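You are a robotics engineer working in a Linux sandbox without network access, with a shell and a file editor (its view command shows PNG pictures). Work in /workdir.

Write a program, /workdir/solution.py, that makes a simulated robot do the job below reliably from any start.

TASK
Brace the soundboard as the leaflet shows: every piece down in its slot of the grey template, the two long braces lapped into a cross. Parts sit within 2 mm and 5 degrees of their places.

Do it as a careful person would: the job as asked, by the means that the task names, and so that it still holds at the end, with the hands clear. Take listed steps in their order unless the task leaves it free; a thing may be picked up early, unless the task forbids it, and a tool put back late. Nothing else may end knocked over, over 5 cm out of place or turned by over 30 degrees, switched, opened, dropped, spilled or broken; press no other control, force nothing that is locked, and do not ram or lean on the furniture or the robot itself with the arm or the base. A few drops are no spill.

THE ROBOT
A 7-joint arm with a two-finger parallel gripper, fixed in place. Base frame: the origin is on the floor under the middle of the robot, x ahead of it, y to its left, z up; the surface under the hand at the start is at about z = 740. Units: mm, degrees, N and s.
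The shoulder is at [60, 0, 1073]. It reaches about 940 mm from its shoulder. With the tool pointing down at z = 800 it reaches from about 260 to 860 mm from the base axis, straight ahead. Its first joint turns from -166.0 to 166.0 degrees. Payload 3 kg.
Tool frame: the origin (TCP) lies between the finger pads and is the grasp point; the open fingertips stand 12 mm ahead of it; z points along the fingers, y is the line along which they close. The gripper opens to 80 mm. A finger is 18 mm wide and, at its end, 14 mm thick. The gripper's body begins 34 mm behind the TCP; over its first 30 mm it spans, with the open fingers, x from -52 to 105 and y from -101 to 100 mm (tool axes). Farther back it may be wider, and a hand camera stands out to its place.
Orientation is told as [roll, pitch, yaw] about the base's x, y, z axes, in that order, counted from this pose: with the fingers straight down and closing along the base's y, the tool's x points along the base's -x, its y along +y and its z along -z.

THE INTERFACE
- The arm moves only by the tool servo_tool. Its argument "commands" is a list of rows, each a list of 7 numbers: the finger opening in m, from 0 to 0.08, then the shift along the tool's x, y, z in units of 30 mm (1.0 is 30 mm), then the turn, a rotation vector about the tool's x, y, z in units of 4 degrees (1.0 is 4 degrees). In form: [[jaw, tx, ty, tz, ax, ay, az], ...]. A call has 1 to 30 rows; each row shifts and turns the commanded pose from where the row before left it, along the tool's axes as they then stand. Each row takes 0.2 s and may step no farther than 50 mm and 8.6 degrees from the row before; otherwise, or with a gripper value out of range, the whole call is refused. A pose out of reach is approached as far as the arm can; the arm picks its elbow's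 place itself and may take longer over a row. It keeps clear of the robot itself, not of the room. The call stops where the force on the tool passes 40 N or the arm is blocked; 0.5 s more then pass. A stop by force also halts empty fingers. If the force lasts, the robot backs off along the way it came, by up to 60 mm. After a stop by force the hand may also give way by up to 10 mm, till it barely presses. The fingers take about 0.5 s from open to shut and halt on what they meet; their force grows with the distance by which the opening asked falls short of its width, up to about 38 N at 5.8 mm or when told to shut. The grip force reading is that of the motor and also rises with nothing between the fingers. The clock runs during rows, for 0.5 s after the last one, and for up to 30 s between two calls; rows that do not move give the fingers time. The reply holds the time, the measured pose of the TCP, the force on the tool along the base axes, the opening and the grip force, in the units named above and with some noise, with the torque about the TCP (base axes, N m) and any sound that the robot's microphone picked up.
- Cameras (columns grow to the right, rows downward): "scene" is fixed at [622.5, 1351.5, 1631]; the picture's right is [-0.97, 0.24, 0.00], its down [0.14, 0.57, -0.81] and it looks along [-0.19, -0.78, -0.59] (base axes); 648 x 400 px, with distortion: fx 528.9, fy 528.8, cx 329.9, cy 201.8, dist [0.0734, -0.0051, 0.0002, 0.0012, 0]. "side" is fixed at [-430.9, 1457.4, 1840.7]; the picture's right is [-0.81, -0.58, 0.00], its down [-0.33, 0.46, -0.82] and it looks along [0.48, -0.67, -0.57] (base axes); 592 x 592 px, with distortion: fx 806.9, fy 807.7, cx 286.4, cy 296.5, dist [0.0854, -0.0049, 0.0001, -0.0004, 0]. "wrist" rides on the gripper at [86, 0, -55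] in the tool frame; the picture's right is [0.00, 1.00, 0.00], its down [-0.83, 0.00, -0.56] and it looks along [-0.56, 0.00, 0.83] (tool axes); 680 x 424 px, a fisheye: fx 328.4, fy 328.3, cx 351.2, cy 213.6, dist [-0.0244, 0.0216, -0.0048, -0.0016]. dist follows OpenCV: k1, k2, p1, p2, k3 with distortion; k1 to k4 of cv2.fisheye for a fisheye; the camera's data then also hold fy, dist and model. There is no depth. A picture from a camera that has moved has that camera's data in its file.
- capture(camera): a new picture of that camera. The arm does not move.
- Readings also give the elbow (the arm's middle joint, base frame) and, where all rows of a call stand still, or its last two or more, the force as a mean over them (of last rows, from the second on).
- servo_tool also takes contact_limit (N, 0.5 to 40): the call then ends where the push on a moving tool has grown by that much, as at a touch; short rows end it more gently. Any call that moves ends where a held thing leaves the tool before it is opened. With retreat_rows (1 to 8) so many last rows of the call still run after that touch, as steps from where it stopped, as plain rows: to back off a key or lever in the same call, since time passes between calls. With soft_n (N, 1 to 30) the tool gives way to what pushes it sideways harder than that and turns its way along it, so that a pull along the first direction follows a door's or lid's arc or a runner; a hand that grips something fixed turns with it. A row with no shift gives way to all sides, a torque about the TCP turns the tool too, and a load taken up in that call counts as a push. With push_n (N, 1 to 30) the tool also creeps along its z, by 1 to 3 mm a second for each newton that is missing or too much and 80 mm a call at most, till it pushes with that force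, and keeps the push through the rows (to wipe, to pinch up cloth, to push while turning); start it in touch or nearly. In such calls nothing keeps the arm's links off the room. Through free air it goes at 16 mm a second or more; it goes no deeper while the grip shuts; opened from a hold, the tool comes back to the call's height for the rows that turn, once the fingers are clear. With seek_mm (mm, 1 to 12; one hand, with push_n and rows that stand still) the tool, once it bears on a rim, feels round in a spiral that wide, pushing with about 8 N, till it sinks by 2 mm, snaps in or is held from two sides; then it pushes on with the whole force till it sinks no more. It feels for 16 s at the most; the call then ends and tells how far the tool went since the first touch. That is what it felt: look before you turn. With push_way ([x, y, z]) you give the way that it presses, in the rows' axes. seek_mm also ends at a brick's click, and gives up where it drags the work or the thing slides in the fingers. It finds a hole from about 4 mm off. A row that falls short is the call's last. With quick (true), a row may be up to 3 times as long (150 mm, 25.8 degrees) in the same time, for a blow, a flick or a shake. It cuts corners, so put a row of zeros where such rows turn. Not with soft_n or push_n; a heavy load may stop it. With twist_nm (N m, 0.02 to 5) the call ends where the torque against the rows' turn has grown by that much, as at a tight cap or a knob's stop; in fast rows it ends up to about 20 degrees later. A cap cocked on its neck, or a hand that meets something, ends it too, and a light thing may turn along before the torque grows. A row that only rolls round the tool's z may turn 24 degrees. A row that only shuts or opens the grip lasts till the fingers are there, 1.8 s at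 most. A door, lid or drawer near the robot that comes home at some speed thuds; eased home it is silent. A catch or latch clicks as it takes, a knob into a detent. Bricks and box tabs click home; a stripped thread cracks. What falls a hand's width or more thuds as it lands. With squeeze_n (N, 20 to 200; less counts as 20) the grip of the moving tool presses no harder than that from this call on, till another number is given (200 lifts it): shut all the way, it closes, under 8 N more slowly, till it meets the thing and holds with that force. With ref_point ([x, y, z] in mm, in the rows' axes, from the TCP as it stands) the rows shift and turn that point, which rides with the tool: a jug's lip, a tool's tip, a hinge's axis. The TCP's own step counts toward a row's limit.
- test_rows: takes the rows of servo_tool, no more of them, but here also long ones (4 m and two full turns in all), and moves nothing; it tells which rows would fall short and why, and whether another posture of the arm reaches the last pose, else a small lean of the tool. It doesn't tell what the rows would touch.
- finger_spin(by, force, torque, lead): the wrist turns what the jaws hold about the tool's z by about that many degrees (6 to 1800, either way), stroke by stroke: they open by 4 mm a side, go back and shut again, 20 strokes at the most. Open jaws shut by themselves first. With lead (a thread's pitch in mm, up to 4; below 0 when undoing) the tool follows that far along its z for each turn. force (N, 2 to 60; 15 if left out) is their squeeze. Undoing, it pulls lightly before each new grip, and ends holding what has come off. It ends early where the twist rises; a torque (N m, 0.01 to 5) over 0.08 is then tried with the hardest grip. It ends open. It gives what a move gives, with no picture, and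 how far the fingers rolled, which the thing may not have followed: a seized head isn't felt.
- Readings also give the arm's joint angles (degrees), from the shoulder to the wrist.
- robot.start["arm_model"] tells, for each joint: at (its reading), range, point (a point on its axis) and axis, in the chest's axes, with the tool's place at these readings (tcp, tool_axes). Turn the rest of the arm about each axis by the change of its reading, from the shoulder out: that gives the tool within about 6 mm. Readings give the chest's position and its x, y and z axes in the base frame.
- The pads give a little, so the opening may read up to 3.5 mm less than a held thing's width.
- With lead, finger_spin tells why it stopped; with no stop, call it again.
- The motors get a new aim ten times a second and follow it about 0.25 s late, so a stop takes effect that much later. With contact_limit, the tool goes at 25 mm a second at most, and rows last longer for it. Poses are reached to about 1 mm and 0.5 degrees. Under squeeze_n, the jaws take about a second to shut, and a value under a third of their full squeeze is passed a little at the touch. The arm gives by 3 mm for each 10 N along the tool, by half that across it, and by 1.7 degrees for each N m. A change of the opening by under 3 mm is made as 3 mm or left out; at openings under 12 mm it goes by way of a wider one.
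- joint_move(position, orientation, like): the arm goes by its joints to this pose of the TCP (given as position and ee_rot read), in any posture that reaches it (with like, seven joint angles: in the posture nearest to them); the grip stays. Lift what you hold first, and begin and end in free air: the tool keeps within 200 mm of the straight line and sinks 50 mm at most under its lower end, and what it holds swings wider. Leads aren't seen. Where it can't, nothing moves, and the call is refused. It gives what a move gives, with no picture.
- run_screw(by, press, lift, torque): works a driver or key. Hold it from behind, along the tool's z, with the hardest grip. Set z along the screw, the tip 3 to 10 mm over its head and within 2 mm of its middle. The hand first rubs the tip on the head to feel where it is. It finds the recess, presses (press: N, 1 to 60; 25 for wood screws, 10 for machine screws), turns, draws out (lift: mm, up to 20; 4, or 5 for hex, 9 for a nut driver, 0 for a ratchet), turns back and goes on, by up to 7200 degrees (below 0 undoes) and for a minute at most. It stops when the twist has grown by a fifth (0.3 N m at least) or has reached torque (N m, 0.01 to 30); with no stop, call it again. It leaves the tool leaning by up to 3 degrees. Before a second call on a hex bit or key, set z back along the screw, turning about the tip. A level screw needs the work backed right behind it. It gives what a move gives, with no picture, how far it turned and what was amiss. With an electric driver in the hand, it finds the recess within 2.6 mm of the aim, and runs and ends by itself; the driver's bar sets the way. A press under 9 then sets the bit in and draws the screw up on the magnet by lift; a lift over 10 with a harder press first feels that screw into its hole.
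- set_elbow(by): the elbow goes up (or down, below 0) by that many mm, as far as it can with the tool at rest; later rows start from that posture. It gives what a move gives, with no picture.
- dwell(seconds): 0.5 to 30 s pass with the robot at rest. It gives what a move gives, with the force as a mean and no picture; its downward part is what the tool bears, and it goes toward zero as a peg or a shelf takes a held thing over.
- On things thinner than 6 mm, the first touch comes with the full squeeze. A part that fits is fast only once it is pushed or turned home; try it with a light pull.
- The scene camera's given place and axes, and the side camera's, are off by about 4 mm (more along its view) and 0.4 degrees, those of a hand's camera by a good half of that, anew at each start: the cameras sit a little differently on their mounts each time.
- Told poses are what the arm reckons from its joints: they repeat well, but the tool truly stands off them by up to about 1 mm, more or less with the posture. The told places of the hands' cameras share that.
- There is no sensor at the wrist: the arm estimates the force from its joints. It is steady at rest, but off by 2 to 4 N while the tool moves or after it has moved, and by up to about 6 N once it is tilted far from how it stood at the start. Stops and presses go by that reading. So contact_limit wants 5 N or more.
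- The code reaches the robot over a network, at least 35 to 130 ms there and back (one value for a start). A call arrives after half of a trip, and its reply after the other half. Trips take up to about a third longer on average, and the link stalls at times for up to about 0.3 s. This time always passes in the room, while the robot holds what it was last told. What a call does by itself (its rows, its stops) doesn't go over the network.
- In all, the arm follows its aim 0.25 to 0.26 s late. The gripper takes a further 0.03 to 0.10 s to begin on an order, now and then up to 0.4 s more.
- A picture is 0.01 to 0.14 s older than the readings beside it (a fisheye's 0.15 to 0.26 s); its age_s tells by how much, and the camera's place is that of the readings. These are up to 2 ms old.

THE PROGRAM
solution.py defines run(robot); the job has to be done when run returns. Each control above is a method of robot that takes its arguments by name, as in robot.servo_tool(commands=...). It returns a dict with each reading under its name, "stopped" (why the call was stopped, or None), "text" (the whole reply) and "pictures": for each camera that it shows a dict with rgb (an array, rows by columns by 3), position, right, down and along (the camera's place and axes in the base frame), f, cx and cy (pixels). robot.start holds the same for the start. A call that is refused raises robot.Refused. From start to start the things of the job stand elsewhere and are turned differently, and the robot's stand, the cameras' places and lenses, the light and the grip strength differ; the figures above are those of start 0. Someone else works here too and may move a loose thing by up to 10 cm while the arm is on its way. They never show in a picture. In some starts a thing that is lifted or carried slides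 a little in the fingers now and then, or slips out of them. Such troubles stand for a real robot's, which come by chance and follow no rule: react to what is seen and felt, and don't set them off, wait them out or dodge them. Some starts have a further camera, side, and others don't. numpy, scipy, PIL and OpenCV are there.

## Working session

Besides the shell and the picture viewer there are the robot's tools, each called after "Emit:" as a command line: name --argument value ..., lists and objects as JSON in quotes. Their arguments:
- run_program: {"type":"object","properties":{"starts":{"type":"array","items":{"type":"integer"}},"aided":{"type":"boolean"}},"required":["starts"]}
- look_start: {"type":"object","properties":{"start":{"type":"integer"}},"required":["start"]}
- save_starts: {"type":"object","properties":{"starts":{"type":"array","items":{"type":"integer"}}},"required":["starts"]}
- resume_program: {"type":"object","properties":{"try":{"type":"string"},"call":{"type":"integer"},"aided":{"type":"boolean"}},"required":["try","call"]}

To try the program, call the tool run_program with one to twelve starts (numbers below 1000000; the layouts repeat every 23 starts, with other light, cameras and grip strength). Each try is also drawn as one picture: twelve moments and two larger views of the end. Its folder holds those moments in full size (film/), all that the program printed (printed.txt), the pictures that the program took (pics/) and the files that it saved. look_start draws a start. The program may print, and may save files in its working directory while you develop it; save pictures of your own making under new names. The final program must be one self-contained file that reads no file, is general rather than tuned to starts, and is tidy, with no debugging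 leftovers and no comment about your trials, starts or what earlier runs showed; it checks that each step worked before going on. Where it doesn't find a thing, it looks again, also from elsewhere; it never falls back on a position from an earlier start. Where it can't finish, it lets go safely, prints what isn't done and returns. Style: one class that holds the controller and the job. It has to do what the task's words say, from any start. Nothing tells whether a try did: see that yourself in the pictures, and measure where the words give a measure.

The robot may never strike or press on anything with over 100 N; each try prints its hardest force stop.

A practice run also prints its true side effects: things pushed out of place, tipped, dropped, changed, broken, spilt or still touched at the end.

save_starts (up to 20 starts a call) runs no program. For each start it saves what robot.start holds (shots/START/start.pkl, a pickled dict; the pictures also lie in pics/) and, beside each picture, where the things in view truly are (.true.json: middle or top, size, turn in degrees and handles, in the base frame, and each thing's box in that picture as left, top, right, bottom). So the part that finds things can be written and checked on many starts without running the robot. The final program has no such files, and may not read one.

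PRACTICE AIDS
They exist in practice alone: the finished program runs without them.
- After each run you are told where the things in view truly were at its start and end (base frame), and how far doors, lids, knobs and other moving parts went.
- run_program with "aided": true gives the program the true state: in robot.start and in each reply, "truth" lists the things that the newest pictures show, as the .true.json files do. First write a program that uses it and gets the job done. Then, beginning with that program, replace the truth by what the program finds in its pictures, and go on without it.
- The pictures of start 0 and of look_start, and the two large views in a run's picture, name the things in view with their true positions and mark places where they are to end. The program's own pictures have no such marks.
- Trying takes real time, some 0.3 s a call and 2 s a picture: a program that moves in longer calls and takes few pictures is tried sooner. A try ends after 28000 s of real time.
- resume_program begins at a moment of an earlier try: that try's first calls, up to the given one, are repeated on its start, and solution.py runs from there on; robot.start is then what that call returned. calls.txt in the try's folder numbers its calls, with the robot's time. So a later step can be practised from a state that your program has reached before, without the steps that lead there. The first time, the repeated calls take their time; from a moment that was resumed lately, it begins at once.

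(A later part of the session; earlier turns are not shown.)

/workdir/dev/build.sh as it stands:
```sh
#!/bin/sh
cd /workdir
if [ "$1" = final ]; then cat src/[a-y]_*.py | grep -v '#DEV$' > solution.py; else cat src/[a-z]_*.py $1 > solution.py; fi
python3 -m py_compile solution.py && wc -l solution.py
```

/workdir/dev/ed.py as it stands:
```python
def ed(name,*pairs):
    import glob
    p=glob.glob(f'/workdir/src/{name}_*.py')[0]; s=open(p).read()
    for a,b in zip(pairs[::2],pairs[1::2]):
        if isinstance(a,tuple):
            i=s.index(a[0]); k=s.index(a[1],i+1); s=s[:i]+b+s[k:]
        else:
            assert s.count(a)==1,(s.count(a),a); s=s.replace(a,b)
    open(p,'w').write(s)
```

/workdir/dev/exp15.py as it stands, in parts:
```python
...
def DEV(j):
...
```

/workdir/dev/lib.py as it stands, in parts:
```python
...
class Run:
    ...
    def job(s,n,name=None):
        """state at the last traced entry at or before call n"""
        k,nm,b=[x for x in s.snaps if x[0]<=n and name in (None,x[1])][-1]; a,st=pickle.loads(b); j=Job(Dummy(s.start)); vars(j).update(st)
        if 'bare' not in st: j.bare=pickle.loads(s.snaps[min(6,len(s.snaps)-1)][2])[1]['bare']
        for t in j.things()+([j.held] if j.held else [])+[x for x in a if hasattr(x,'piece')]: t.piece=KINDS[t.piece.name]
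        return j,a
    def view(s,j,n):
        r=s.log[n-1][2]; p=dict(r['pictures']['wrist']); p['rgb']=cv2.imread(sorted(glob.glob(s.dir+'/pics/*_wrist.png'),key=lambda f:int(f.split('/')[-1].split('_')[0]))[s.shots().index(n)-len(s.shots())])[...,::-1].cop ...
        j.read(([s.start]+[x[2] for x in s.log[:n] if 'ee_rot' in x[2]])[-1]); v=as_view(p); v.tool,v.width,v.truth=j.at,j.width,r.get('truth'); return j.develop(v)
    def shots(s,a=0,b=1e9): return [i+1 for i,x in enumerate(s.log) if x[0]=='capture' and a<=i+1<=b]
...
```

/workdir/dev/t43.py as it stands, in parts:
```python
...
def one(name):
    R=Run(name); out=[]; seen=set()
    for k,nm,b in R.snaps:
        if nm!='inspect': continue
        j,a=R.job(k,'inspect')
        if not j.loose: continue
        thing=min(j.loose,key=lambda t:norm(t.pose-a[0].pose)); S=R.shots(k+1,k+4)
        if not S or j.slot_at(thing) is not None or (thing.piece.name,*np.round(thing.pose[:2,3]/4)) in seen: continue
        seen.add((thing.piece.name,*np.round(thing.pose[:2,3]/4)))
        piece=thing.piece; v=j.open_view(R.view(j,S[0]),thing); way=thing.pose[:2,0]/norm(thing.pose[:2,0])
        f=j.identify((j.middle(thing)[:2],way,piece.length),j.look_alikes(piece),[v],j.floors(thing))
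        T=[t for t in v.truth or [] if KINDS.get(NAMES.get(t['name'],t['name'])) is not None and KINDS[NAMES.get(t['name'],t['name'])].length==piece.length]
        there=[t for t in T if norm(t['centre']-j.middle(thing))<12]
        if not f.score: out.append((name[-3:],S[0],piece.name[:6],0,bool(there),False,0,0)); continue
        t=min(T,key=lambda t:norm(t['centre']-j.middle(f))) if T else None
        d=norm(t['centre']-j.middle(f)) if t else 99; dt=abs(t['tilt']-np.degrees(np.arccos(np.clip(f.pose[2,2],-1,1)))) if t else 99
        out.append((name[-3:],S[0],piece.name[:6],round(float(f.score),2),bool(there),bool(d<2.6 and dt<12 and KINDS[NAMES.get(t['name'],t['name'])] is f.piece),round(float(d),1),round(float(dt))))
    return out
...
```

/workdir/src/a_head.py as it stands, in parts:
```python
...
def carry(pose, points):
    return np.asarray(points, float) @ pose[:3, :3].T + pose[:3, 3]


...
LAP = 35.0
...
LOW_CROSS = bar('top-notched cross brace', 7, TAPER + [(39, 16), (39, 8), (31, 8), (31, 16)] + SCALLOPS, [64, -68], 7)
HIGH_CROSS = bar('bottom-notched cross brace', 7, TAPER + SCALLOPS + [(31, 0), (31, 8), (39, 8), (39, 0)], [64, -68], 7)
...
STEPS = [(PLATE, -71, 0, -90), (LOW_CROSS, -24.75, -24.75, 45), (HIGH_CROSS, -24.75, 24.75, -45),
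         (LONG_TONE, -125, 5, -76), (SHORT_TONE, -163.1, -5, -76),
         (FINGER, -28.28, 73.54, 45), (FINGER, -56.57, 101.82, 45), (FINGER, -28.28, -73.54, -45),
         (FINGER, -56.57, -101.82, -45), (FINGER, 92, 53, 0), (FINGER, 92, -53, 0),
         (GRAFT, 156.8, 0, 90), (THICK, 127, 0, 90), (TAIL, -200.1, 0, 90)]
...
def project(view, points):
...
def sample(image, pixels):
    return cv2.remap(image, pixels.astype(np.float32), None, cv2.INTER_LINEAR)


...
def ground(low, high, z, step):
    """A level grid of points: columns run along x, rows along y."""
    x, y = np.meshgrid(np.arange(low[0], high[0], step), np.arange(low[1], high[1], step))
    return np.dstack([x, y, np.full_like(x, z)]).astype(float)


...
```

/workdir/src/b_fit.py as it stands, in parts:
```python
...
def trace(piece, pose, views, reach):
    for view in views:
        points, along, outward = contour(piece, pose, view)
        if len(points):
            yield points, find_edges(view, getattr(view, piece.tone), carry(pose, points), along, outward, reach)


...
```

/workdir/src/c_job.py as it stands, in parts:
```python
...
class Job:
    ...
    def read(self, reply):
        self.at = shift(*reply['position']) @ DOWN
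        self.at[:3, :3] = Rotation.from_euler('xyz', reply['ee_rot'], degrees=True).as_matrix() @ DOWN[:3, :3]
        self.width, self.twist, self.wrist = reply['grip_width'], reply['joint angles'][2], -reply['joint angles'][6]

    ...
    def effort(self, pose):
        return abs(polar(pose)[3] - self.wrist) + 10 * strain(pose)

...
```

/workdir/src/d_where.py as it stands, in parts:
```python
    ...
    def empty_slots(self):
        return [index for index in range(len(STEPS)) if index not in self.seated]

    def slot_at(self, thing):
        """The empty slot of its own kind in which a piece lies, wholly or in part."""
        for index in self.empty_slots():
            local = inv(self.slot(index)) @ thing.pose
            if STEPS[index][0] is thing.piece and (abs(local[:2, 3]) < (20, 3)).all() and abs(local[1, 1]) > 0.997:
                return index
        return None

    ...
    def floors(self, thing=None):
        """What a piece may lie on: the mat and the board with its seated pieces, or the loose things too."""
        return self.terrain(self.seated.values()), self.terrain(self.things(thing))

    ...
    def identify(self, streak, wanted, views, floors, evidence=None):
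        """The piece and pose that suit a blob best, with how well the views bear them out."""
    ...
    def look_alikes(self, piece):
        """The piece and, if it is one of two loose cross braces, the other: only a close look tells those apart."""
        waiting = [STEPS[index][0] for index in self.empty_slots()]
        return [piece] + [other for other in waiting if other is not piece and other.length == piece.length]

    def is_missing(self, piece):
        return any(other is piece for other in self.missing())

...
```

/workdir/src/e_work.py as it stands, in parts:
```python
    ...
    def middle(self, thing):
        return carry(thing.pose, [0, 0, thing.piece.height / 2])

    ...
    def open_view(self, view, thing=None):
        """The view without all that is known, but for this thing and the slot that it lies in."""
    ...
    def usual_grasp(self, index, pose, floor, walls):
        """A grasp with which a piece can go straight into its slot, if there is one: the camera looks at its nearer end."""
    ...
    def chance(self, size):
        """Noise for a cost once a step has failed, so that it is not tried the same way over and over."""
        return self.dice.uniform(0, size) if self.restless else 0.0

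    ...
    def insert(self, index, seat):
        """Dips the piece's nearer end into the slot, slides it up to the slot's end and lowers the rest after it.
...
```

```bash
cd /workdir; cat > dev/t46.py <<'E'
"""lead of the true cross brace over the other in close looks"""
import os; os.environ['OMP_NUM_THREADS']=os.environ['OPENBLAS_NUM_THREADS']='1'
exec(open('/workdir/dev/lib.py').read())
from multiprocessing import Pool
cv2.setNumThreads(1)
def note(*a): pass
def one(name):
    R=Run(name); out=[]
    for k,nm,b in R.snaps:
        if nm!='inspect': continue
        j,a=R.job(k,'inspect')
        if not j.loose: continue
        thing=min(j.loose,key=lambda t:norm(t.pose-a[0].pose)); S=R.shots(k+1,k+4)
        if not S or j.slot_at(thing) is not None or thing.piece.length!=280: continue
        piece=thing.piece; v=j.open_view(R.view(j,S[0]),thing); way=thing.pose[:2,0]/norm(thing.pose[:2,0])
        F=[j.identify((j.middle(thing)[:2],way,280),[p],[v],j.floors(thing)) for p in (LOW_CROSS,HIGH_CROSS)]
        T=[t for t in v.truth or [] if 'cross brace' in t['name'] and norm(t['centre']-j.middle(thing))<12]
        if not T: continue
        i=int('bottom' in T[0]['name']); f=F[i]
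        eye=carry(inv(f.pose),v.pose[:3,3])
        out.append('%s:%d %s %.2f lead %.2f up %.1f eye %s'%(name[-3:],S[0],'LH'[i],f.score,f.score-F[1-i].score,f.pose[2,2],np.round(eye)))
    return out
runs=[d.split('/')[-1] for p in sys.argv[1:] for d in sorted(glob.glob('/workdir/runs/'+p+'*'))]
print('\n'.join(sum(Pool(os.cpu_count()).map(one,runs,1),[])))
E
python3 dev/t46.py 025 028 030 | awk '{printf "%s | ", $0; if (NR%2==0) print ""}'; python3 dev/t42.py 030_start110:123 030_start110:85
```

```text
t72:65 L 0.86 lead 0.10 up 1.0 eye [ -0. -53. 135.] | t72:94 H 0.87 lead 0.14 up 1.0 eye [  1. -53. 135.] | 
t76:60 L 0.87 lead 0.08 up 1.0 eye [ -3.  50. 136.] | t76:80 H 0.88 lead 0.14 up 1.0 eye [ 17.  41. 139.] | 
t77:60 L 0.88 lead 0.05 up 1.0 eye [ -1. -57. 139.] | t77:89 H 0.92 lead 0.18 up 1.0 eye [  1. -56. 138.] | 
t82:59 L 0.88 lead 0.08 up 1.0 eye [  2. -53. 139.] | t82:84 H 0.86 lead 0.16 up 1.0 eye [  2. -54. 139.] | 
t82:102 H 0.82 lead 0.14 up 1.0 eye [ -2.  54. 140.] | t84:80 L 0.88 lead 0.06 up 1.0 eye [  1. -51. 136.] | 
t84:94 L 0.86 lead 0.04 up 1.0 eye [  1. -52. 135.] | t84:114 H 0.92 lead 0.15 up 1.0 eye [  2. -52. 136.] | 
101:73 L 0.89 lead 0.12 up 1.0 eye [  1. -53. 136.] | 101:95 H 0.85 lead 0.11 up 1.0 eye [  2. -53. 136.] | 
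102:73 L 0.89 lead 0.12 up 1.0 eye [ -1.  59. 141.] | 102:95 H 0.92 lead 0.17 up 1.0 eye [  1. -60. 143.] | 
103:59 L 0.86 lead 0.07 up 1.0 eye [ -0. -51. 133.] | 103:79 L 0.86 lead 0.12 up 1.0 eye [ -1. -53. 134.] | 
103:98 H 0.85 lead 0.11 up 1.0 eye [  0.  52. 132.] | t93:61 L 0.88 lead 0.06 up 1.0 eye [ -2. -51. 136.] | 
t93:87 H 0.93 lead 0.14 up 1.0 eye [ -1. -52. 136.] | t94:81 L 0.89 lead 0.07 up 1.0 eye [  1. -54. 135.] | 
t94:105 H 0.90 lead 0.15 up 1.0 eye [  2. -55. 135.] | t94:119 H 0.90 lead 0.16 up 1.0 eye [  1. -54. 135.] | 
t96:67 L 0.90 lead 0.09 up 1.0 eye [ -0. -56. 141.] | t96:87 H 0.92 lead 0.16 up 1.0 eye [  1.  55. 142.] | 
t98:103 L 0.85 lead 0.06 up 1.0 eye [ -1.  55. 138.] | t98:126 H 0.88 lead 0.16 up 1.0 eye [ -1.  54. 137.] | 
104:87 L 0.88 lead 0.05 up 1.0 eye [ -1. -56. 140.] | 104:102 L 0.86 lead 0.07 up 1.0 eye [  2.  57. 140.] | 
104:189 L 0.95 lead 0.07 up 1.0 eye [ -9.  57. 140.] | 104:211 H 0.89 lead 0.15 up 1.0 eye [ -0. -58. 141.] | 
104:276 H 0.76 lead 0.03 up 0.0 eye [ -1. 133.  65.] | 104:507 H 0.70 lead 0.03 up 0.0 eye [ -1. 132.  65.] | 
104:604 H 0.72 lead 0.05 up 0.0 eye [ -0. 132.  64.] | 104:642 H 0.80 lead 0.06 up 0.0 eye [ -0. 132.  64.] | 
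108:86 L 0.87 lead 0.08 up 1.0 eye [  1.  52. 136.] | 108:107 L 0.87 lead -0.00 up 1.0 eye [ -1. -52. 136.] | 
108:111 H 0.85 lead 0.12 up 1.0 eye [ -1.  52. 138.] | 108:115 L 0.86 lead 0.00 up 1.0 eye [  1. -52. 138.] | 
108:135 L 0.95 lead 0.02 up 1.0 eye [  1. -52. 136.] | 108:158 H 0.86 lead 0.11 up 1.0 eye [ -0.  52. 137.] | 
108:179 H 0.91 lead 0.15 up 1.0 eye [ -1. -51. 138.] | 110:123 L 0.74 lead -0.05 up 1.0 eye [  0. -51. 134.] | 
110:137 H 0.96 lead 0.16 up 1.0 eye [ -2.  51. 134.] | 110:141 L 0.78 lead -0.01 up 1.0 eye [ -2.  52. 131.] | 
110:162 L 0.82 lead -0.04 up 1.0 eye [  3. -52. 134.] | 110:182 H 0.86 lead 0.13 up 1.0 eye [ -0. -47. 135.] | 
110:192 H 0.85 lead 0.08 up 1.0 eye [  2. -51. 133.] | 110:210 H 0.86 lead 0.11 up 1.0 eye [  0.  50. 134.] | 
030_start110:123 bottom-notched cross brace[252.17 543.31 739.64] 50.2 0.79 agree 0.79 fill 1.00 [252.17 543.31 747.64] [-0.  0.  1.] ([253.0, 544.0, 748.0], 50.0, 0, [740.0, 756.0])
030_start110:85 bridge plate[612.15 115.53 739.43] -139.3 0.56 agree 0.56 fill 1.00 [612.15 115.53 741.43] [-0. -0.  1.] ([613.0, 115.0, 742.0], -50.0, 0, [740.0, 744.0])
```

View /workdir/view/a.png

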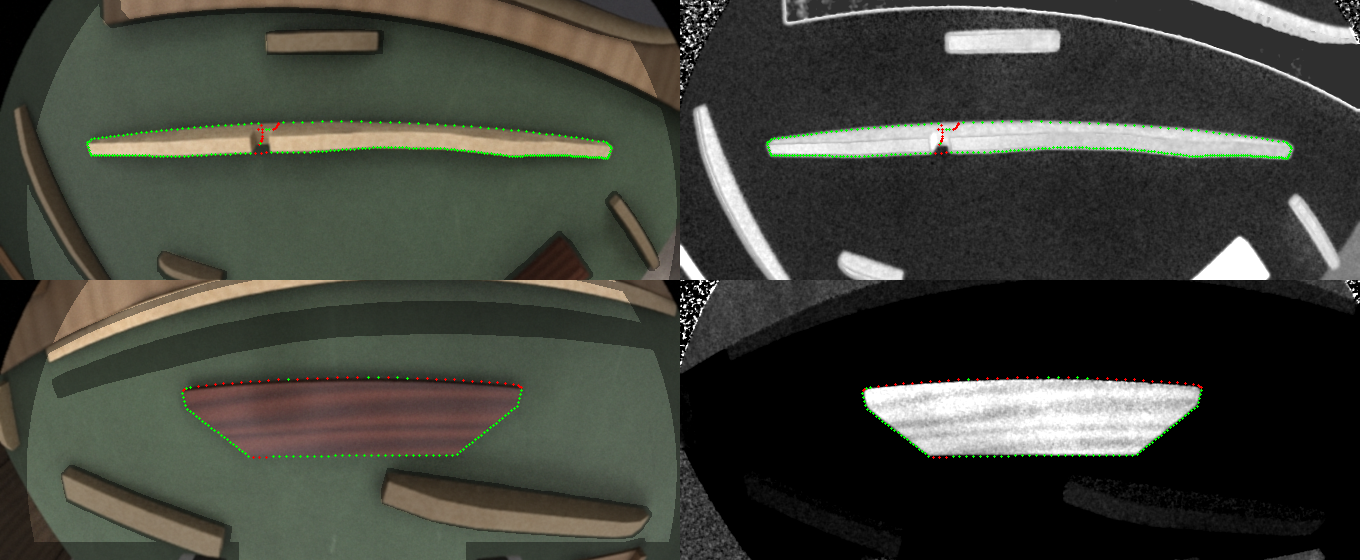

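```bash
cd /workdir; cat >> src/b_fit.py <<'E'
E
python3 - <<'E'
import sys; sys.path.insert(0,'/workdir/dev')
from ed import ed
ed('b','''def slot_edges(slots):''','''def notch_on_top(pose, view):
    """How much clearer a cross brace is broken at its top than at its bottom, from -1 to 1."""
    lines = [[(x, y, z) for x in np.arange(LAP - 5, LAP + 5, 0.5) for y in (-3.5, 3.5)] for z in (2, 14)]
    bottom, top = np.clip(np.percentile(sample(view.wood, project(view, carry(pose, lines))), 12, axis=1), 0, 0.8)
    return (bottom - top) / 0.8


def slot_edges(slots):''')
E
sed -i "s|        out.append('%s:%d %s %.2f lead.*|        out.append('%s:%d %s %.2f %.2f up %.0f'%(name[-3:],S[0],'LH'[i],notch_on_top(F[0].pose,v),notch_on_top(F[1].pose,v),f.pose[2,2]))|" dev/t46.py
python3 dev/t46.py 025 028 030 | sort -k2,2 -k3,3n | awk '{printf "%s | ", $0; if (NR%4==0) print ""}'
cat > /tmp/a.py <<'E'
exec(open('/workdir/dev/lib.py').read())
R=Run('030_start110'); n=85; j,a=R.job(n-1,'inspect'); thing=min(j.loose,key=lambda t:norm(t.pose-a[0].pose)); piece=thing.piece
v=j.open_view(R.view(j,n),thing); way=thing.pose[:2,0]/norm(thing.pose[:2,0])
f=j.identify((j.middle(thing)[:2],way,piece.length),[piece],[v],j.floors(thing))
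for pts,e in trace(piece,f.pose,[v],3):
    m=pts[:,1]<-14.9; print(e.offset[m][::3],e.found[m][::3]); m=pts[:,1]>14.9; print(e.offset[m][::3])
P=project(v,carry(f.pose,[0,-15,0])).round().astype(int); print(P); print(v.lens['rgb'][P[1]-5:P[1]+8,P[0]].T); print(v.dark[P[1]-5:P[1]+8,P[0]])
E
python3 /tmp/a.py
```

```text
104:211 H -1.00 -1.00 up 1 | 104:276 H -1.00 -1.00 up 0 | 104:604 H -1.00 -1.00 up 0 | 104:642 H -1.00 -1.00 up 0 | 
110:182 H -1.00 -1.00 up 1 | 110:192 H -1.00 -1.00 up 1 | 110:210 H -1.00 -1.00 up 1 | t82:102 H -1.00 -1.00 up 1 | 
t84:114 H -1.00 -1.00 up 1 | t96:87 H -1.00 -1.00 up 1 | t98:126 H -1.00 -1.00 up 1 | t72:94 H -0.97 -0.96 up 1 | 
104:507 H -0.92 -0.92 up 0 | 102:95 H -0.91 -0.91 up 1 | t82:84 H -0.89 -0.88 up 1 | t76:80 H -0.85 -0.83 up 1 | 
t94:119 H -0.80 -0.80 up 1 | t94:105 H -0.77 -0.77 up 1 | 101:95 H -0.69 -0.67 up 1 | t93:87 H -0.67 -0.65 up 1 | 
103:98 H -0.56 -0.56 up 1 | t77:89 H -0.55 -0.54 up 1 | 108:179 H -0.41 -0.41 up 1 | 108:111 H -0.36 -0.36 up 1 | 
108:158 H -0.36 -0.35 up 1 | 110:137 H 0.00 0.00 up 1 | 104:189 L 0.00 0.00 up 1 | 108:135 L 0.00 0.00 up 1 | 
108:115 L 0.45 0.46 up 1 | 108:107 L 0.48 0.48 up 1 | 108:86 L 0.67 0.65 up 1 | 110:162 L 0.74 0.74 up 1 | 
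t72:65 L 0.76 0.75 up 1 | t96:67 L 0.90 0.89 up 1 | t98:103 L 0.93 0.93 up 1 | 104:87 L 0.96 0.96 up 1 | 
t76:60 L 0.99 1.00 up 1 | t77:60 L 0.99 0.99 up 1 | t84:80 L 0.99 1.00 up 1 | 101:73 L 1.00 1.00 up 1 | 
102:73 L 1.00 1.00 up 1 | 103:59 L 1.00 1.00 up 1 | 103:79 L 1.00 1.00 up 1 | 104:102 L 1.00 1.00 up 1 | 
110:123 L 1.00 1.00 up 1 | 110:141 L 1.00 1.00 up 1 | t82:59 L 1.00 1.00 up 1 | t84:94 L 1.00 1.00 up 1 | 
t93:61 L 1.00 1.00 up 1 | t94:81 L 1.00 1.00 up 1 | [-4.08 -4.06 -3.84 -4.05 -1.31 -1.33 -3.86 -3.82 -1.34 -3.45 -3.31 -3.22 -0.21 -4.29] [ True  True  True  True  True  True  True  True  True  True  True  True  True  True]
[-1.82 -1.38 -0.73 -0.05 -0.05 -0.27  0.48  0.21  0.09  0.  ]
[352 120]
[[53 53 51 52 51 46 39 40 46 65 85 95 96]
 [61 61 59 58 55 47 35 30 30 44 60 70 69]
 [51 51 48 50 48 40 29 26 27 42 57 66 66]]
[-0.4  -0.4  -0.4  -0.4  -0.4  -0.4  -0.24  0.54  1.15  1.24  1.11  1.01  1.11]
```

```bash
cd /workdir; python3 dev/t43.py 025 028 030; cp src/b_fit.py /tmp/b_old.py; python3 - <<'E'
import sys; sys.path.insert(0,'/workdir/dev')
from ed import ed
ed('b','''    slope = norm(colours[:, 4:] - colours[:, :-4], axis=0).T
''','''    changes = colours[:, 4:] - colours[:, :-4]
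    slope = (norm(changes, axis=0) * ((changes * changes[:, 5:6]).sum(0) > 0)).T      # not past a dark side face
''')
E
python3 dev/t43.py 025 028 030; python3 /tmp/a.py | head -3; python3 dev/t42.py 030_start110:137 030_start104:189 030_start108:135
```

```text
right 288 [0.56 0.75 0.84 0.9 ]
right but low [('110', 85, 'bridge', 0.56)]
there but misfit [('108', 107, 'top-no', 0.87, 0.8, 0), ('108', 222, 'long t', 0.88, 4.1, 74), ('108', 656, 'finger', 0.53, 17.4, 18), ('109', 83, 'bridge', 0.91, 3.3, 3), ('110', 123, 'top-no', 0.79, 1.1, 0), ('110', 162, 'top-no', 0.86, 0.9, 0), ('110', 373, 'finger', 0.86, 2.5, 87), ('110', 383, 'finger', 0.77, 2.2, 83), ('110', 852, 'tail b', 0.86, 1.4, 180)]
not there [('t72', 334, 'neck g', 0.45), ('101', 372, 'finger', 0.58), ('101', 563, 'finger', 0.57), ('104', 145, 'top-no', 0.38), ('104', 179, 'top-no', 0.42), ('109', 211, 'top-no', 0.37)]
right 287 [0.62 0.77 0.84 0.9 ]
right but low []
there but misfit [('108', 107, 'top-no', 0.89, 0.8, 0), ('108', 222, 'long t', 0.88, 4.1, 74), ('108', 656, 'finger', 0.52, 17.3, 17), ('109', 83, 'bridge', 0.88, 3.1, 4), ('110', 66, 'bridge', 0.54, 2.7, 5), ('110', 123, 'top-no', 0.79, 1.1, 0), ('110', 162, 'top-no', 0.86, 0.9, 0), ('110', 373, 'finger', 0.86, 2.6, 88), ('110', 383, 'finger', 0.77, 2.2, 83), ('110', 852, 'tail b', 0.86, 1.4, 180)]
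not there [('t72', 334, 'neck g', 0.45), ('101', 372, 'finger', 0.59), ('101', 563, 'finger', 0.59), ('104', 145, 'top-no', 0.39), ('104', 179, 'top-no', 0.42), ('109', 211, 'top-no', 0.37)]
[ 0.01 -3.59 -0.3  -3.69 -0.2  -0.22 -0.37 -3.74  0.06 -3.49 -3.4  -3.39 -0.45 -3.74] [ True  True  True  True  True  True  True  True  True  True  True  True  True  True]
[-1.72 -1.35 -0.73 -0.24 -0.06 -0.31  0.39  0.02 -0.09 -0.15]
[352 120]
030_start110:137 bottom-notched cross brace[581.97 160.41 739.78] 45.2 0.96 agree 0.96 fill 1.00 [581.97 160.41 747.78] [ 0. -0.  1.] ([582.0, 160.0, 748.0], 45.0, 0, [740.0, 756.0])
030_start104:189 top-notched cross brace[320.31 556.85 759.82] -76.5 0.95 agree 0.95 fill 0.99 [320.31 556.85 767.82] [ 0. -0.  1.] ([320.0, 557.0, 768.0], -76.0, 0, [760.0, 776.0])
030_start108:135 top-notched cross brace[418.98 297.37 760.14] 16.0 0.95 agree 0.95 fill 1.00 [418.98 297.37 768.14] [-0.  0.  1.] ([419.0, 298.0, 768.0], 16.0, 0, [760.0, 776.0])
```

View /workdir/view/a.png

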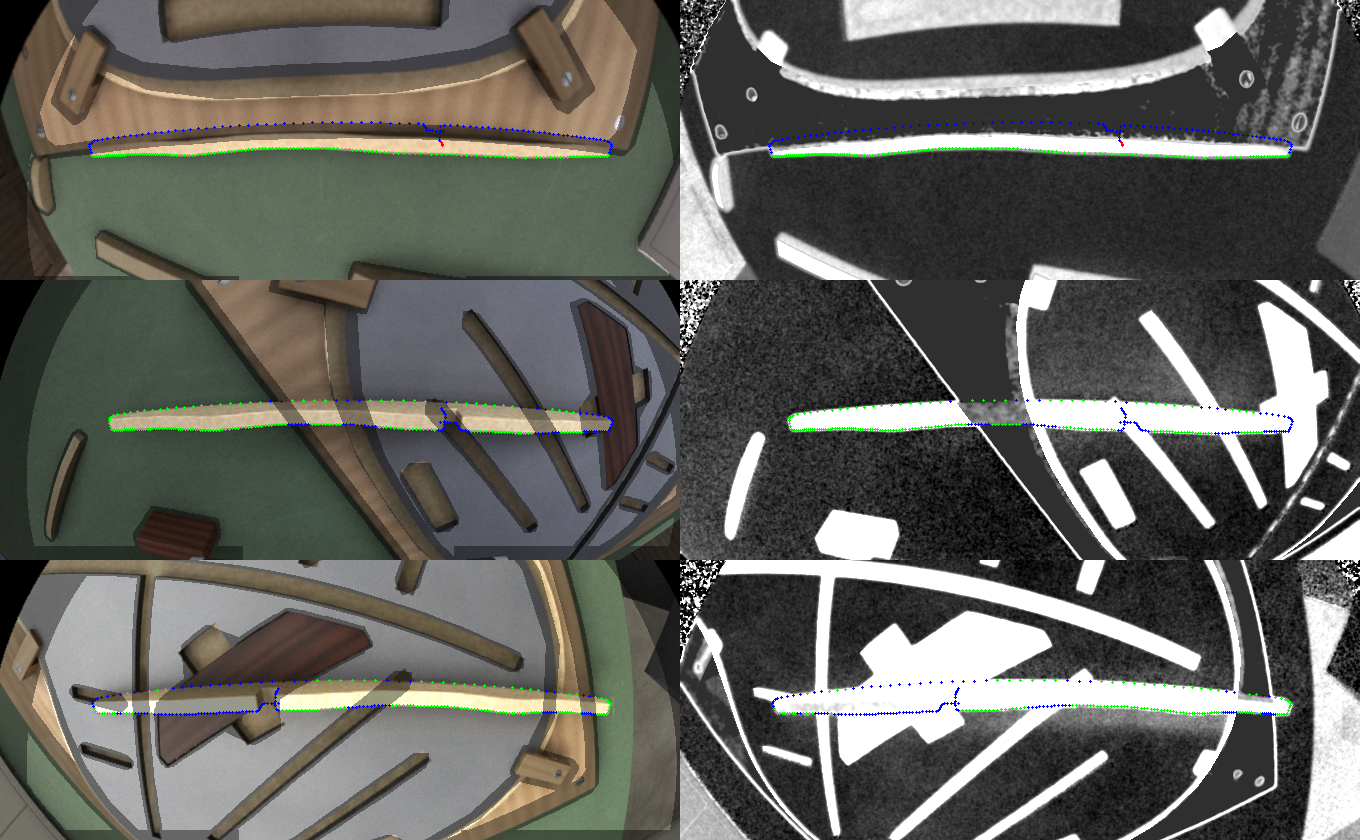

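```bash
cd /workdir; cp /tmp/b_old.py src/b_fit.py; python3 - <<'E'
import sys; sys.path.insert(0,'/workdir/dev')
from ed import ed
ed('c','''        self.restless, self.dice =''','''        self.trust = 0.0                # how much speaks for the names given to the two cross braces
        self.restless, self.dice =''')
ed('d','''                    score -= 0.08 * (pose[2, 2] < 0.7) + 0.06 * tilted
''','''                    score += 0.08 * (piece.tone == 'dark') - (0.02 if close else 0.08) * (pose[2, 2] < 0.7) - 0.08 * tilted
''','''        step, low = 2.0, np.asarray(middle[:2]) - reach
''','''        if self.is_missing(LOW_CROSS) and self.is_missing(HIGH_CROSS):
            self.trust = -0.2
        step, low = 2.0, np.asarray(middle[:2]) - reach
''','''    def look_alikes(self, piece):
        """The piece and, if it is one of two loose cross braces, the other: only a close look tells those apart."""
        waiting = [STEPS[index][0] for index in self.empty_slots()]
        return [piece] + [other for other in waiting if other is not piece and other.length == piece.length]
''','''    def look_alike(self, piece):
        """The other cross brace while both are loose, since only a close look tells those apart; else the piece itself."""
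        waiting = [STEPS[index][0] for index in self.empty_slots()]
        return next((other for other in waiting if other is not piece and other.length == piece.length), piece)
''','self.look_alikes(thing.piece)[-1]','self.look_alike(thing.piece)')
ed('e','self.look_alikes(piece), [view] + thing.views','[piece], [view] + thing.views',
'''        if found.piece is not piece:
            for other in self.loose:
                other.piece = piece if other.piece is found.piece else other.piece
        vars(thing).update(vars(found))
        if found.piece is not piece:
            raise RuntimeError('it was the other cross brace')
        return view
''','''        vars(thing).update(vars(found))
        if index is None and self.look_alike(piece) is not piece:
            self.tell_apart(thing, view)
        return view

    def tell_apart(self, thing, view):
        """Swaps the names of the cross braces unless this one's notch is where its name says."""
        piece, twin = thing.piece, self.look_alike(thing.piece)
        self.trust = min(self.trust, 0.3) + notch_on_top(thing.pose, view) * (1 if piece is LOW_CROSS else -1)
        note('   trust', self.trust)  #DEV
        if self.trust < 0:
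            self.trust = -self.trust
            for other in self.loose:
                other.piece = twin if other is thing else piece if other.piece is twin else other.piece
            raise RuntimeError('the cross braces were not told apart')
''')
E
sed -i 's/j.look_alikes(piece)/[piece]/' dev/t42.py dev/t43.py; python3 dev/t43.py 025 028 030; python3 dev/t42.py 030_start110:373 030_start108:222 030_start109:83 030_start110:66
```

```text
right 290 [0.64 0.78 0.86 0.92]
right but low []
there but misfit [('108', 111, 'top-no', 0.72, 0.8, 0), ('108', 656, 'finger', 0.57, 17.4, 18), ('109', 83, 'bridge', 0.99, 3.3, 3), ('110', 137, 'top-no', 0.79, 0.5, 0), ('110', 373, 'finger', 0.84, 2.5, 87), ('110', 383, 'finger', 0.75, 2.2, 83), ('110', 852, 'tail b', 0.94, 1.4, 180)]
not there [('t72', 334, 'neck g', 0.45), ('101', 372, 'finger', 0.58), ('101', 563, 'finger', 0.57), ('104', 145, 'top-no', 0.38), ('104', 179, 'top-no', 0.42)]
030_start110:373 finger brace[402.75 434.86 758.54] 84.1 0.84 agree 0.92 fill 1.00 [403.02 434.79 764.54] [0.01 0.05 1.  ] ([405.0, 435.0, 763.0], 84.0, 90, [760.0, 767.0])
030_start108:222 long tone bar[377.91 319.81 764.9 ] 71.0 0.93 agree 0.95 fill 1.00 [371.39 322.03 763.66] [-0.02 -0.98 -0.18] ([372.0, 322.0, 764.0], -109.0, 93, [759.0, 769.0])
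030_start109:83 bridge plate[765.98 122.58 740.62] -82.1 0.99 agree 0.91 fill 1.00 [766.04 122.76 742.61] [ 0.08 -0.04  1.  ] ([765.0, 120.0, 744.0], 9.0, 2, [740.0, 748.0])
030_start110:66 bridge plate[592.94 137.53 738.97] -138.1 0.68 agree 0.68 fill 1.00 [592.94 137.4  740.97] [-0.05 -0.05  1.  ] ([594.0, 138.0, 742.0], -50.0, 0, [740.0, 744.0])
```

View /workdir/view/a.png

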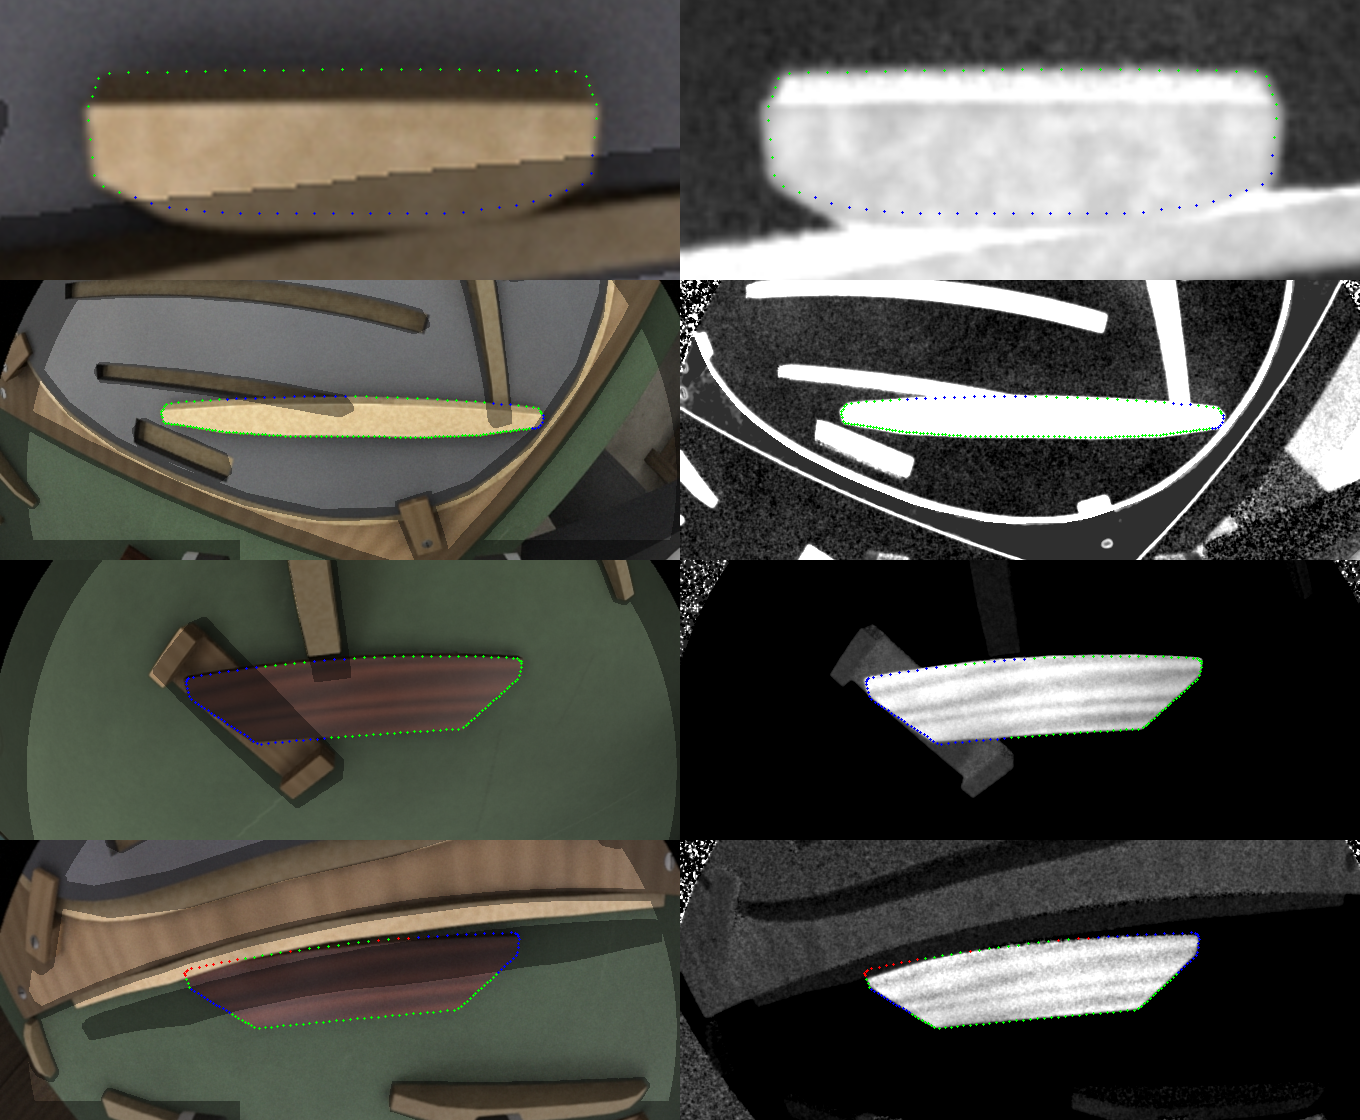

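```bash
cd /workdir; grep -v "trim\|missing" runs/030_start109/trace.txt | awk '$1>=55 && $1<=150' | cut -c1-170 | head -70; echo; grep -v "trim\|missing" runs/030_start110/trace.txt | awk '($1>=345 && $1<=400)' | cut -c1-170
```

```text
58 find_pieces . . 240 -> None
58 recover -> None
60    side bridge plate(769.4 123.0 746.2 -80.2)0.96
60 inspect bridge plate(769.4 123.0 746.2 -80.2)0.96 -> .
63    along [ 0.42 -0.63 -1.18] -1.09 0.55 dz None
68    width 0.0 30.0 axis 1 [ 11.66 720.47 758.3  -92.77  -1.    -0.9 ]
68 attempt TROUBLE the fingers did not close on the bridge plate
70 recover -> None
72    side bridge plate(774.0 123.4 742.3 -85.2)0.81
72 inspect bridge plate(774.0 123.4 742.3 -85.2)0.81 -> .
74    along [ 2.53 -0.79  0.33] 0.86 0.63 dz None
79    width 0.0 30.0 axis 1 [ 11.45 725.95 757.3  -95.89  -2.3   -2.  ]
79 attempt TROUBLE the fingers did not close on the bridge plate
81 recover -> None
83    side bridge plate(766.0 122.6 740.6 -82.1)0.91
83 inspect bridge plate(766.0 122.6 740.6 -82.1)0.91 -> .
83 any_grasp bridge plate(766.0 122.6 740.6 -82.1)0.91 . -> .
85    along [ 3.02 -2.12  3.12] 0.65 0.81 dz None
89    width 0.0 30.0 axis 1 [ 10.2  715.82 758.5  -92.83  -5.12  12.62]
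89 attempt TROUBLE the fingers did not close on the bridge plate
91 recover -> None
93    side bridge plate(764.7 119.7 747.8 -81.6)0.00
93 inspect bridge plate(764.4 119.6 744.1 -81.6)0.91 -> None
101 find_pieces . . 240 -> None
103    side bridge plate(736.7 113.9 740.1 -81.1)0.67
103 inspect bridge plate(736.7 113.9 740.1 -81.1)0.67 -> .
106    along [1.25 0.85 0.63] 0.17 0.52 dz 0.6
112    width 28.9 30.0 axis 1 [ 11.45 688.1  753.7  -92.65  -0.     0.1 ]
113 pick bridge plate(737.7 112.8 740.3 -81.0)0.67 . . . -> None
117    in hand [ 0.7  -0.07  4.25] [-0.16  5.15  1.34] 0.55
117 aim_at_slot 0 (367.4 347.4 755.1 -135.0) -> None
122 lay_down (60.5 597.1 740.1 -135.1) -> None
124    side bridge plate(60.1 597.7 740.2 -135.2)0.86
124 inspect bridge plate(60.1 597.7 740.2 -135.2)0.86 -> .
126    along [ 0.17 -0.03 -0.1 ] 0.01 0.81 dz 0.04
130    width 28.9 30.0 axis 1 [ 88.47 614.02 754.   136.23   0.     0.  ]
131 pick bridge plate(60.0 597.6 740.1 -135.2)0.86 . . . -> None
133    in hand [1.08 0.22 0.1 ] [ 0.05 -0.03 -0.24] 0.98
133    grip [-24.18  -0.04  13.88] slot [0.53 0.21 0.03] 0.03 0.9
133 aim_at_slot 0 (367.4 347.4 755.1 -135.0) -> (367.1 346.8 755.1 -135.0)
139    tap 0 0 -0.24 [ 0.41 -0.29] [-0.01 -0.04  0.08] [0.7, -1.7, 3.2]
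139 insert 0 (367.1 346.8 755.1 -135.0) -> True
144    side bridge plate(367.1 346.5 757.0 -135.5)0.83
144 inspect bridge plate(367.1 346.5 757.0 -135.5)0.83 -> .
144    ends [3.09 0.81] [0.78 0.42]
146    pressed -0.1 [-0.6, -0.9, 4.2]
147 check 0 -> True
149    side 0
149 inspect top-notched cross brace(226.9 502.5 740.6 45.0)0.86 -> None

352 find_pieces . . 240 -> None
352 recover -> None
354    side finger brace(398.2 433.4 763.1 83.7)0.87
354 inspect finger brace(398.2 433.4 763.1 83.7)0.87 -> .
354 stand_up finger brace(398.2 433.4 763.1 83.7)0.87 . . -> False
354 any_grasp finger brace(398.2 433.4 763.1 83.7)0.87 . -> .
356    along [-0.01 -0.37  0.  ] -0.0 0.97 dz -0.62
359    drag [ 3.29 29.82  0.  ] [ 52.34 565.93 778.6   91.36   0.1    0.  ] [-1.7, -3.5, 5.8]
360    stop: stopped in row 4: the force on the tool passed its limit at 40 N (the readings are from af z=778.7 w=0.0 [-0.8, -2.5, 1.1]
360    dragged [-0.8, -2.5, 1.1]
361 drag_clear finger brace(401.5 463.2 763.1 83.6)0.87 . . -> True
363    side finger brace(407.5 450.6 759.8 83.0)0.14
363 inspect finger brace(401.5 463.2 763.1 83.6)0.87 -> None
371 find_pieces . . 240 -> None
373    side finger brace(402.4 435.0 759.7 83.9)0.81
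373 inspect finger brace(402.4 435.0 759.7 83.9)0.81 -> .
373 any_grasp finger brace(402.4 435.0 759.7 83.9)0.81 . -> .
375    along [ 0.73 -0.68 -0.69] 0.02 0.6 dz -0.83
379    width 0.0 7.0 axis 1 [ 51.74 554.52 779.8   32.16  -0.1    0.3 ]
379 attempt TROUBLE the fingers did not close on the finger brace
381 recover -> None
383    side finger brace(402.3 435.1 759.7 83.1)0.68
383 inspect finger brace(402.3 435.1 759.7 83.1)0.68 -> .
383 any_grasp finger brace(402.3 435.1 759.7 83.1)0.68 . -> .
385    along [ 0.38 -0.81 -0.15] 1.33 0.61 dz -0.27
394    width 0.0 7.0 axis 1 [ 52.53 566.97 779.1   32.07   0.1   -5.1 ]
394 attempt TROUBLE the fingers did not close on the finger brace
396 recover -> None
398    side finger brace(399.6 436.5 763.1 83.5)0.86
398 inspect finger brace(399.6 436.5 763.1 83.5)0.86 -> .
398 stand_up finger brace(399.6 436.5 763.1 83.5)0.86 . . -> False
398 any_grasp finger brace(399.6 436.5 763.1 83.5)0.86 . -> .
```

```bash
cd /workdir; python3 - <<'E'
import sys; sys.path.insert(0,'/workdir/dev')
from ed import ed
ed('d','''                    if not close:
''','''                    score -= 0.05 * np.clip(laid[2, 3] - pose[2, 3] - 0.7, 0, 2) * close * (pose[2, 3] < laid[2, 3])
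                    if not close:
''')
ed('d',''' * close * (pose[2, 3] < laid[2, 3])''',''' * close''')
ed('e','''            deepest = hold.height - 2.5 + hold.span / 2 * abs(lean[2, 1])
''','''            deepest = hold.height - 2.5 + hold.span / 2 * abs(lean[2, 1]) + 4 * (thing.level is None)
''','''        usual = self.usual_grasp(index, thing.pose, floor, walls)
''','''        usual = self.usual_grasp(index, thing.pose, floor, walls) if thing.level or thing.piece.height > 10 else None
''','''        room = carry(frame, ground(-half, half + 1, 0, 3).reshape(-1, 3))
''','''        room = carry(frame, ground(-half, half + 1, 0, 3).reshape(-1, 3))
        spine = carry(frame, np.outer(np.linspace(-0.5, 0.5, 15) * piece.length, [1, 0, 0]))
''','''            return crowded + 0.15''','''            crowded += np.mean([(floor(spine + way * share) > spine[:, 2]).any() for share in (0.2, 0.4, 0.6, 0.8, 1)])
            return crowded + 0.15''')
E
python3 dev/t43.py 025 028 030; cat dev/t44.py | head -40; grep -n "spine" src/*.py
```

```text
right 290 [0.64 0.76 0.86 0.92]
right but low []
there but misfit [('108', 111, 'top-no', 0.72, 0.8, 0), ('108', 656, 'finger', 0.47, 17.4, 18), ('109', 83, 'bridge', 0.89, 3.3, 3), ('110', 137, 'top-no', 0.79, 0.5, 0), ('110', 373, 'finger', 0.81, 2.5, 87), ('110', 383, 'finger', 0.72, 2.2, 83), ('110', 852, 'tail b', 0.94, 1.4, 180)]
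not there [('t72', 334, 'neck g', 0.45), ('101', 372, 'finger', 0.58), ('101', 563, 'finger', 0.57), ('104', 145, 'top-no', 0.38), ('104', 179, 'top-no', 0.42)]
"""regression of find_pieces against truth"""
import os; os.environ['OMP_NUM_THREADS']=os.environ['OPENBLAS_NUM_THREADS']='1'
exec(open('/workdir/dev/lib.py').read())
from multiprocessing import Pool
cv2.setNumThreads(1)
def note(*a): pass
def kind_of(t): return KINDS.get(NAMES.get(t['name'],t['name']))
def one(name):
    R=Run(name); out=[]; seen={}
    for k in [x[0] for x in R.snaps if x[1]=='find_pieces']:
        j,a=R.job(k,'find_pieces'); prev=max(x[0] for x in R.snaps if x[0]<k); first=a[1]>300 and k<40
        S=R.shots(0,k)[1:11] if first else R.shots(prev,k)[-(9 if a[1]>300 else 4):]
        key=(tuple(np.round(np.array(a[0][:2])/30)),a[1],len(j.missing())); seen[key]=seen.get(key,0)+1
        if seen[key]>1 or not j.missing(): continue
        V=[R.view(j,n) for n in S]
        if first: j.find_bench(V)
        T=list({(t['name'],tuple(np.round(np.array(t['centre'])/5))):t for v in V for t in v.truth or [] if kind_of(t)}.values())
        old=j.things(); wanted=j.missing(); t0=time.process_time(); j.find_pieces(V,*a); dt=time.process_time()-t0
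        new=[t for t in j.loose if not any(t is u for u in old)]
        for th in new:
            ok=any(kind_of(t).length==th.piece.length and norm(t['centre']-j.middle(th))<9 for t in T)
            out.append(('TP' if ok else 'FP',name[-3:],k,th.piece.name[:5],round(float(th.score),2),tuple(int(x) for x in j.middle(th))))
        for t in T:
            if any(kind_of(t).length==w.length for w in wanted) and norm(np.array(t['centre'][:2])-a[0][:2])<a[1]*.8 and not any(th.piece.length==kind_of(t).length and norm(t['centre']-j.middle(th))<9 for th in j.things()):
                out.append(('FN',name[-3:],k,t['name'][:5],t['tilt'],tuple(int(x) for x in t['centre'])))
        out.append(('T',dt))
    return out
runs=[d.split('/')[-1] for p in sys.argv[1:] for d in sorted(glob.glob('/workdir/runs/'+p+'*'))]
O=sum(Pool(2).map(one,runs,1),[])
good=np.array([o[4] for o in O if o[0]=='TP']); print('TP',len(good),np.percentile(good,[0,1,3,10,50]),'cpu max %.0f'%max(o[1] for o in O if o[0]=='T'))
print('low',[o[1:5] for o in O if o[0]=='TP' and o[4]<.62])
for tag in ('FP','FN'): print(tag,*[' '.join(map(str,o[1:]))+';' for o in O if o[0]==tag])
src/d_where.py:183:        spine = carry(thing.pose, np.outer(np.linspace(-0.5, 0.5, 15) * thing.piece.length, [1, 0, 0]) + [0, 0, thing.piece.height / 2])
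src/d_where.py:184:        return (self.terrain(self.loose, 2)(spine) > np.maximum(self.terrain([], 2)(spine), spine[:, 2] - 2)).mean() > 0.4
src/e_work.py:273:        spine = carry(frame, np.outer(np.linspace(-0.5, 0.5, 15) * piece.length, [1, 0, 0]))
src/e_work.py:278:            crowded += np.mean([(floor(spine + way * share) > spine[:, 2]).any() for share in (0.2, 0.4, 0.6, 0.8, 1)])
```

```bash
cd /workdir; python3 - <<'E'
import sys; sys.path.insert(0,'/workdir/dev')
from ed import ed
ed('c','return min(poses, key=self.effort)','return min(poses, key=lambda pose: self.effort(pose) + self.chance(400))')
ed('a','''def chunks(piece):''','''def spine_of(thing):
    return carry(thing.pose, np.outer(np.linspace(-0.5, 0.5, 15), [thing.piece.length, 0, 0]) + [0, 0, thing.piece.height / 2])


def chunks(piece):''')
ed('d','''        spine = carry(thing.pose, np.outer(np.linspace(-0.5, 0.5, 15) * thing.piece.length, [1, 0, 0]) + [0, 0, thing.piece.height / 2])
''','''        spine = spine_of(thing)
''')
ed('e','''        room = carry(frame, ground(-half, half + 1, 0, 3).reshape(-1, 3))
        spine = carry(frame, np.outer(np.linspace(-0.5, 0.5, 15) * piece.length, [1, 0, 0]))
''','''        room, spine = carry(frame, ground(-half, half + 1, 0, 3).reshape(-1, 3)), spine_of(thing)
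''')
E
dev/build.sh; time python3 dev/t44.py 025 028 030; cat dev/sum.py
```

```text
1667 solution.py
TP 330 [0.55 0.67 0.71 0.77 0.88] cpu max 12
low [('104', 187, 'top-n', 0.55), ('108', 654, 'finge', 0.56), ('109', 175, 'finge', 0.61)]
FP 104 141 finge 0.87 (344, 455, 765); 109 157 top-n 0.53 (94, 528, 748); 109 183 finge 0.66 (751, 83, 745); 109 209 finge 0.69 (751, 83, 746); 109 245 finge 0.68 (751, 83, 745);
FN 101 369 finge 0 (528, 40, 754); 104 141 finge 0 (100, 598, 746); 104 250 botto 90 (535, 243, 763); 109 157 top-n 0 (138, 555, 748);
"""short account of runs: true end errors against the program's own slots, and troubles"""
exec(open('/workdir/dev/lib.py').read())
import re
for d in sorted(glob.glob('/workdir/runs/'+sys.argv[1]+'*')):
    T=open(d+'/trace.txt').read().replace('top-notched cross brace','X1').replace('bottom-notched cross brace','X2').replace('finger brace','F').split('\n'); out=[]
    for l in T:
        n=l.split(' ')[0]
        if 'TROUBLE' in l: out.append(n+'!'+l.split('TROUBLE ')[1].replace('the ','').replace(' out of fingers','')[:34])
        elif 'FAILED' in l: out.append('\n  '+l)
        elif ' lay_down' in l: out.append(n+' park')
        elif ' stand_up' in l: out.append(n+' standup'+l[-5:].strip()[0])
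        elif ' drag_clear' in l: out.append(n+' drag'+l[-5:].strip()[0])
        elif ' any_grasp' in l: out.append(n+' any')
        elif 'aim_at_slot' in l and l.endswith('None'): out.append(n+' slid')
        elif ' inspect' in l and l.endswith('None'): out.append(n+' gone:'+l.split()[2][:5])
        elif ' insert' in l and l.endswith('False'): out.append(n+' NOT IN')
        elif ' check' in l and l.endswith('False'): out.append(n+' CHECK'+l.split()[2])
        elif ' missing [\'' in l: out.append(n+' miss'+l.split('missing')[1][:22])
        elif ' short [' in l: out.append(n+' short')
        elif ' rubbed' in l: out.append(n+' rub'+l.split()[2])
        elif 'passed its limit' in l: out.append(n+' FORCE')
    out=[o.replace(' slipped (test)','*').replace('standup','su') for o in out if not o.endswith(' any') and not o.endswith(' park')][:70]
    print(d.split('/')[-1],'taps',sum(' tap ' in l for l in T),'picks',sum(' pick ' in l for l in T),':','; '.join(out))
real	2m25.271s
user	4m32.578s
sys	0m1.893s
```

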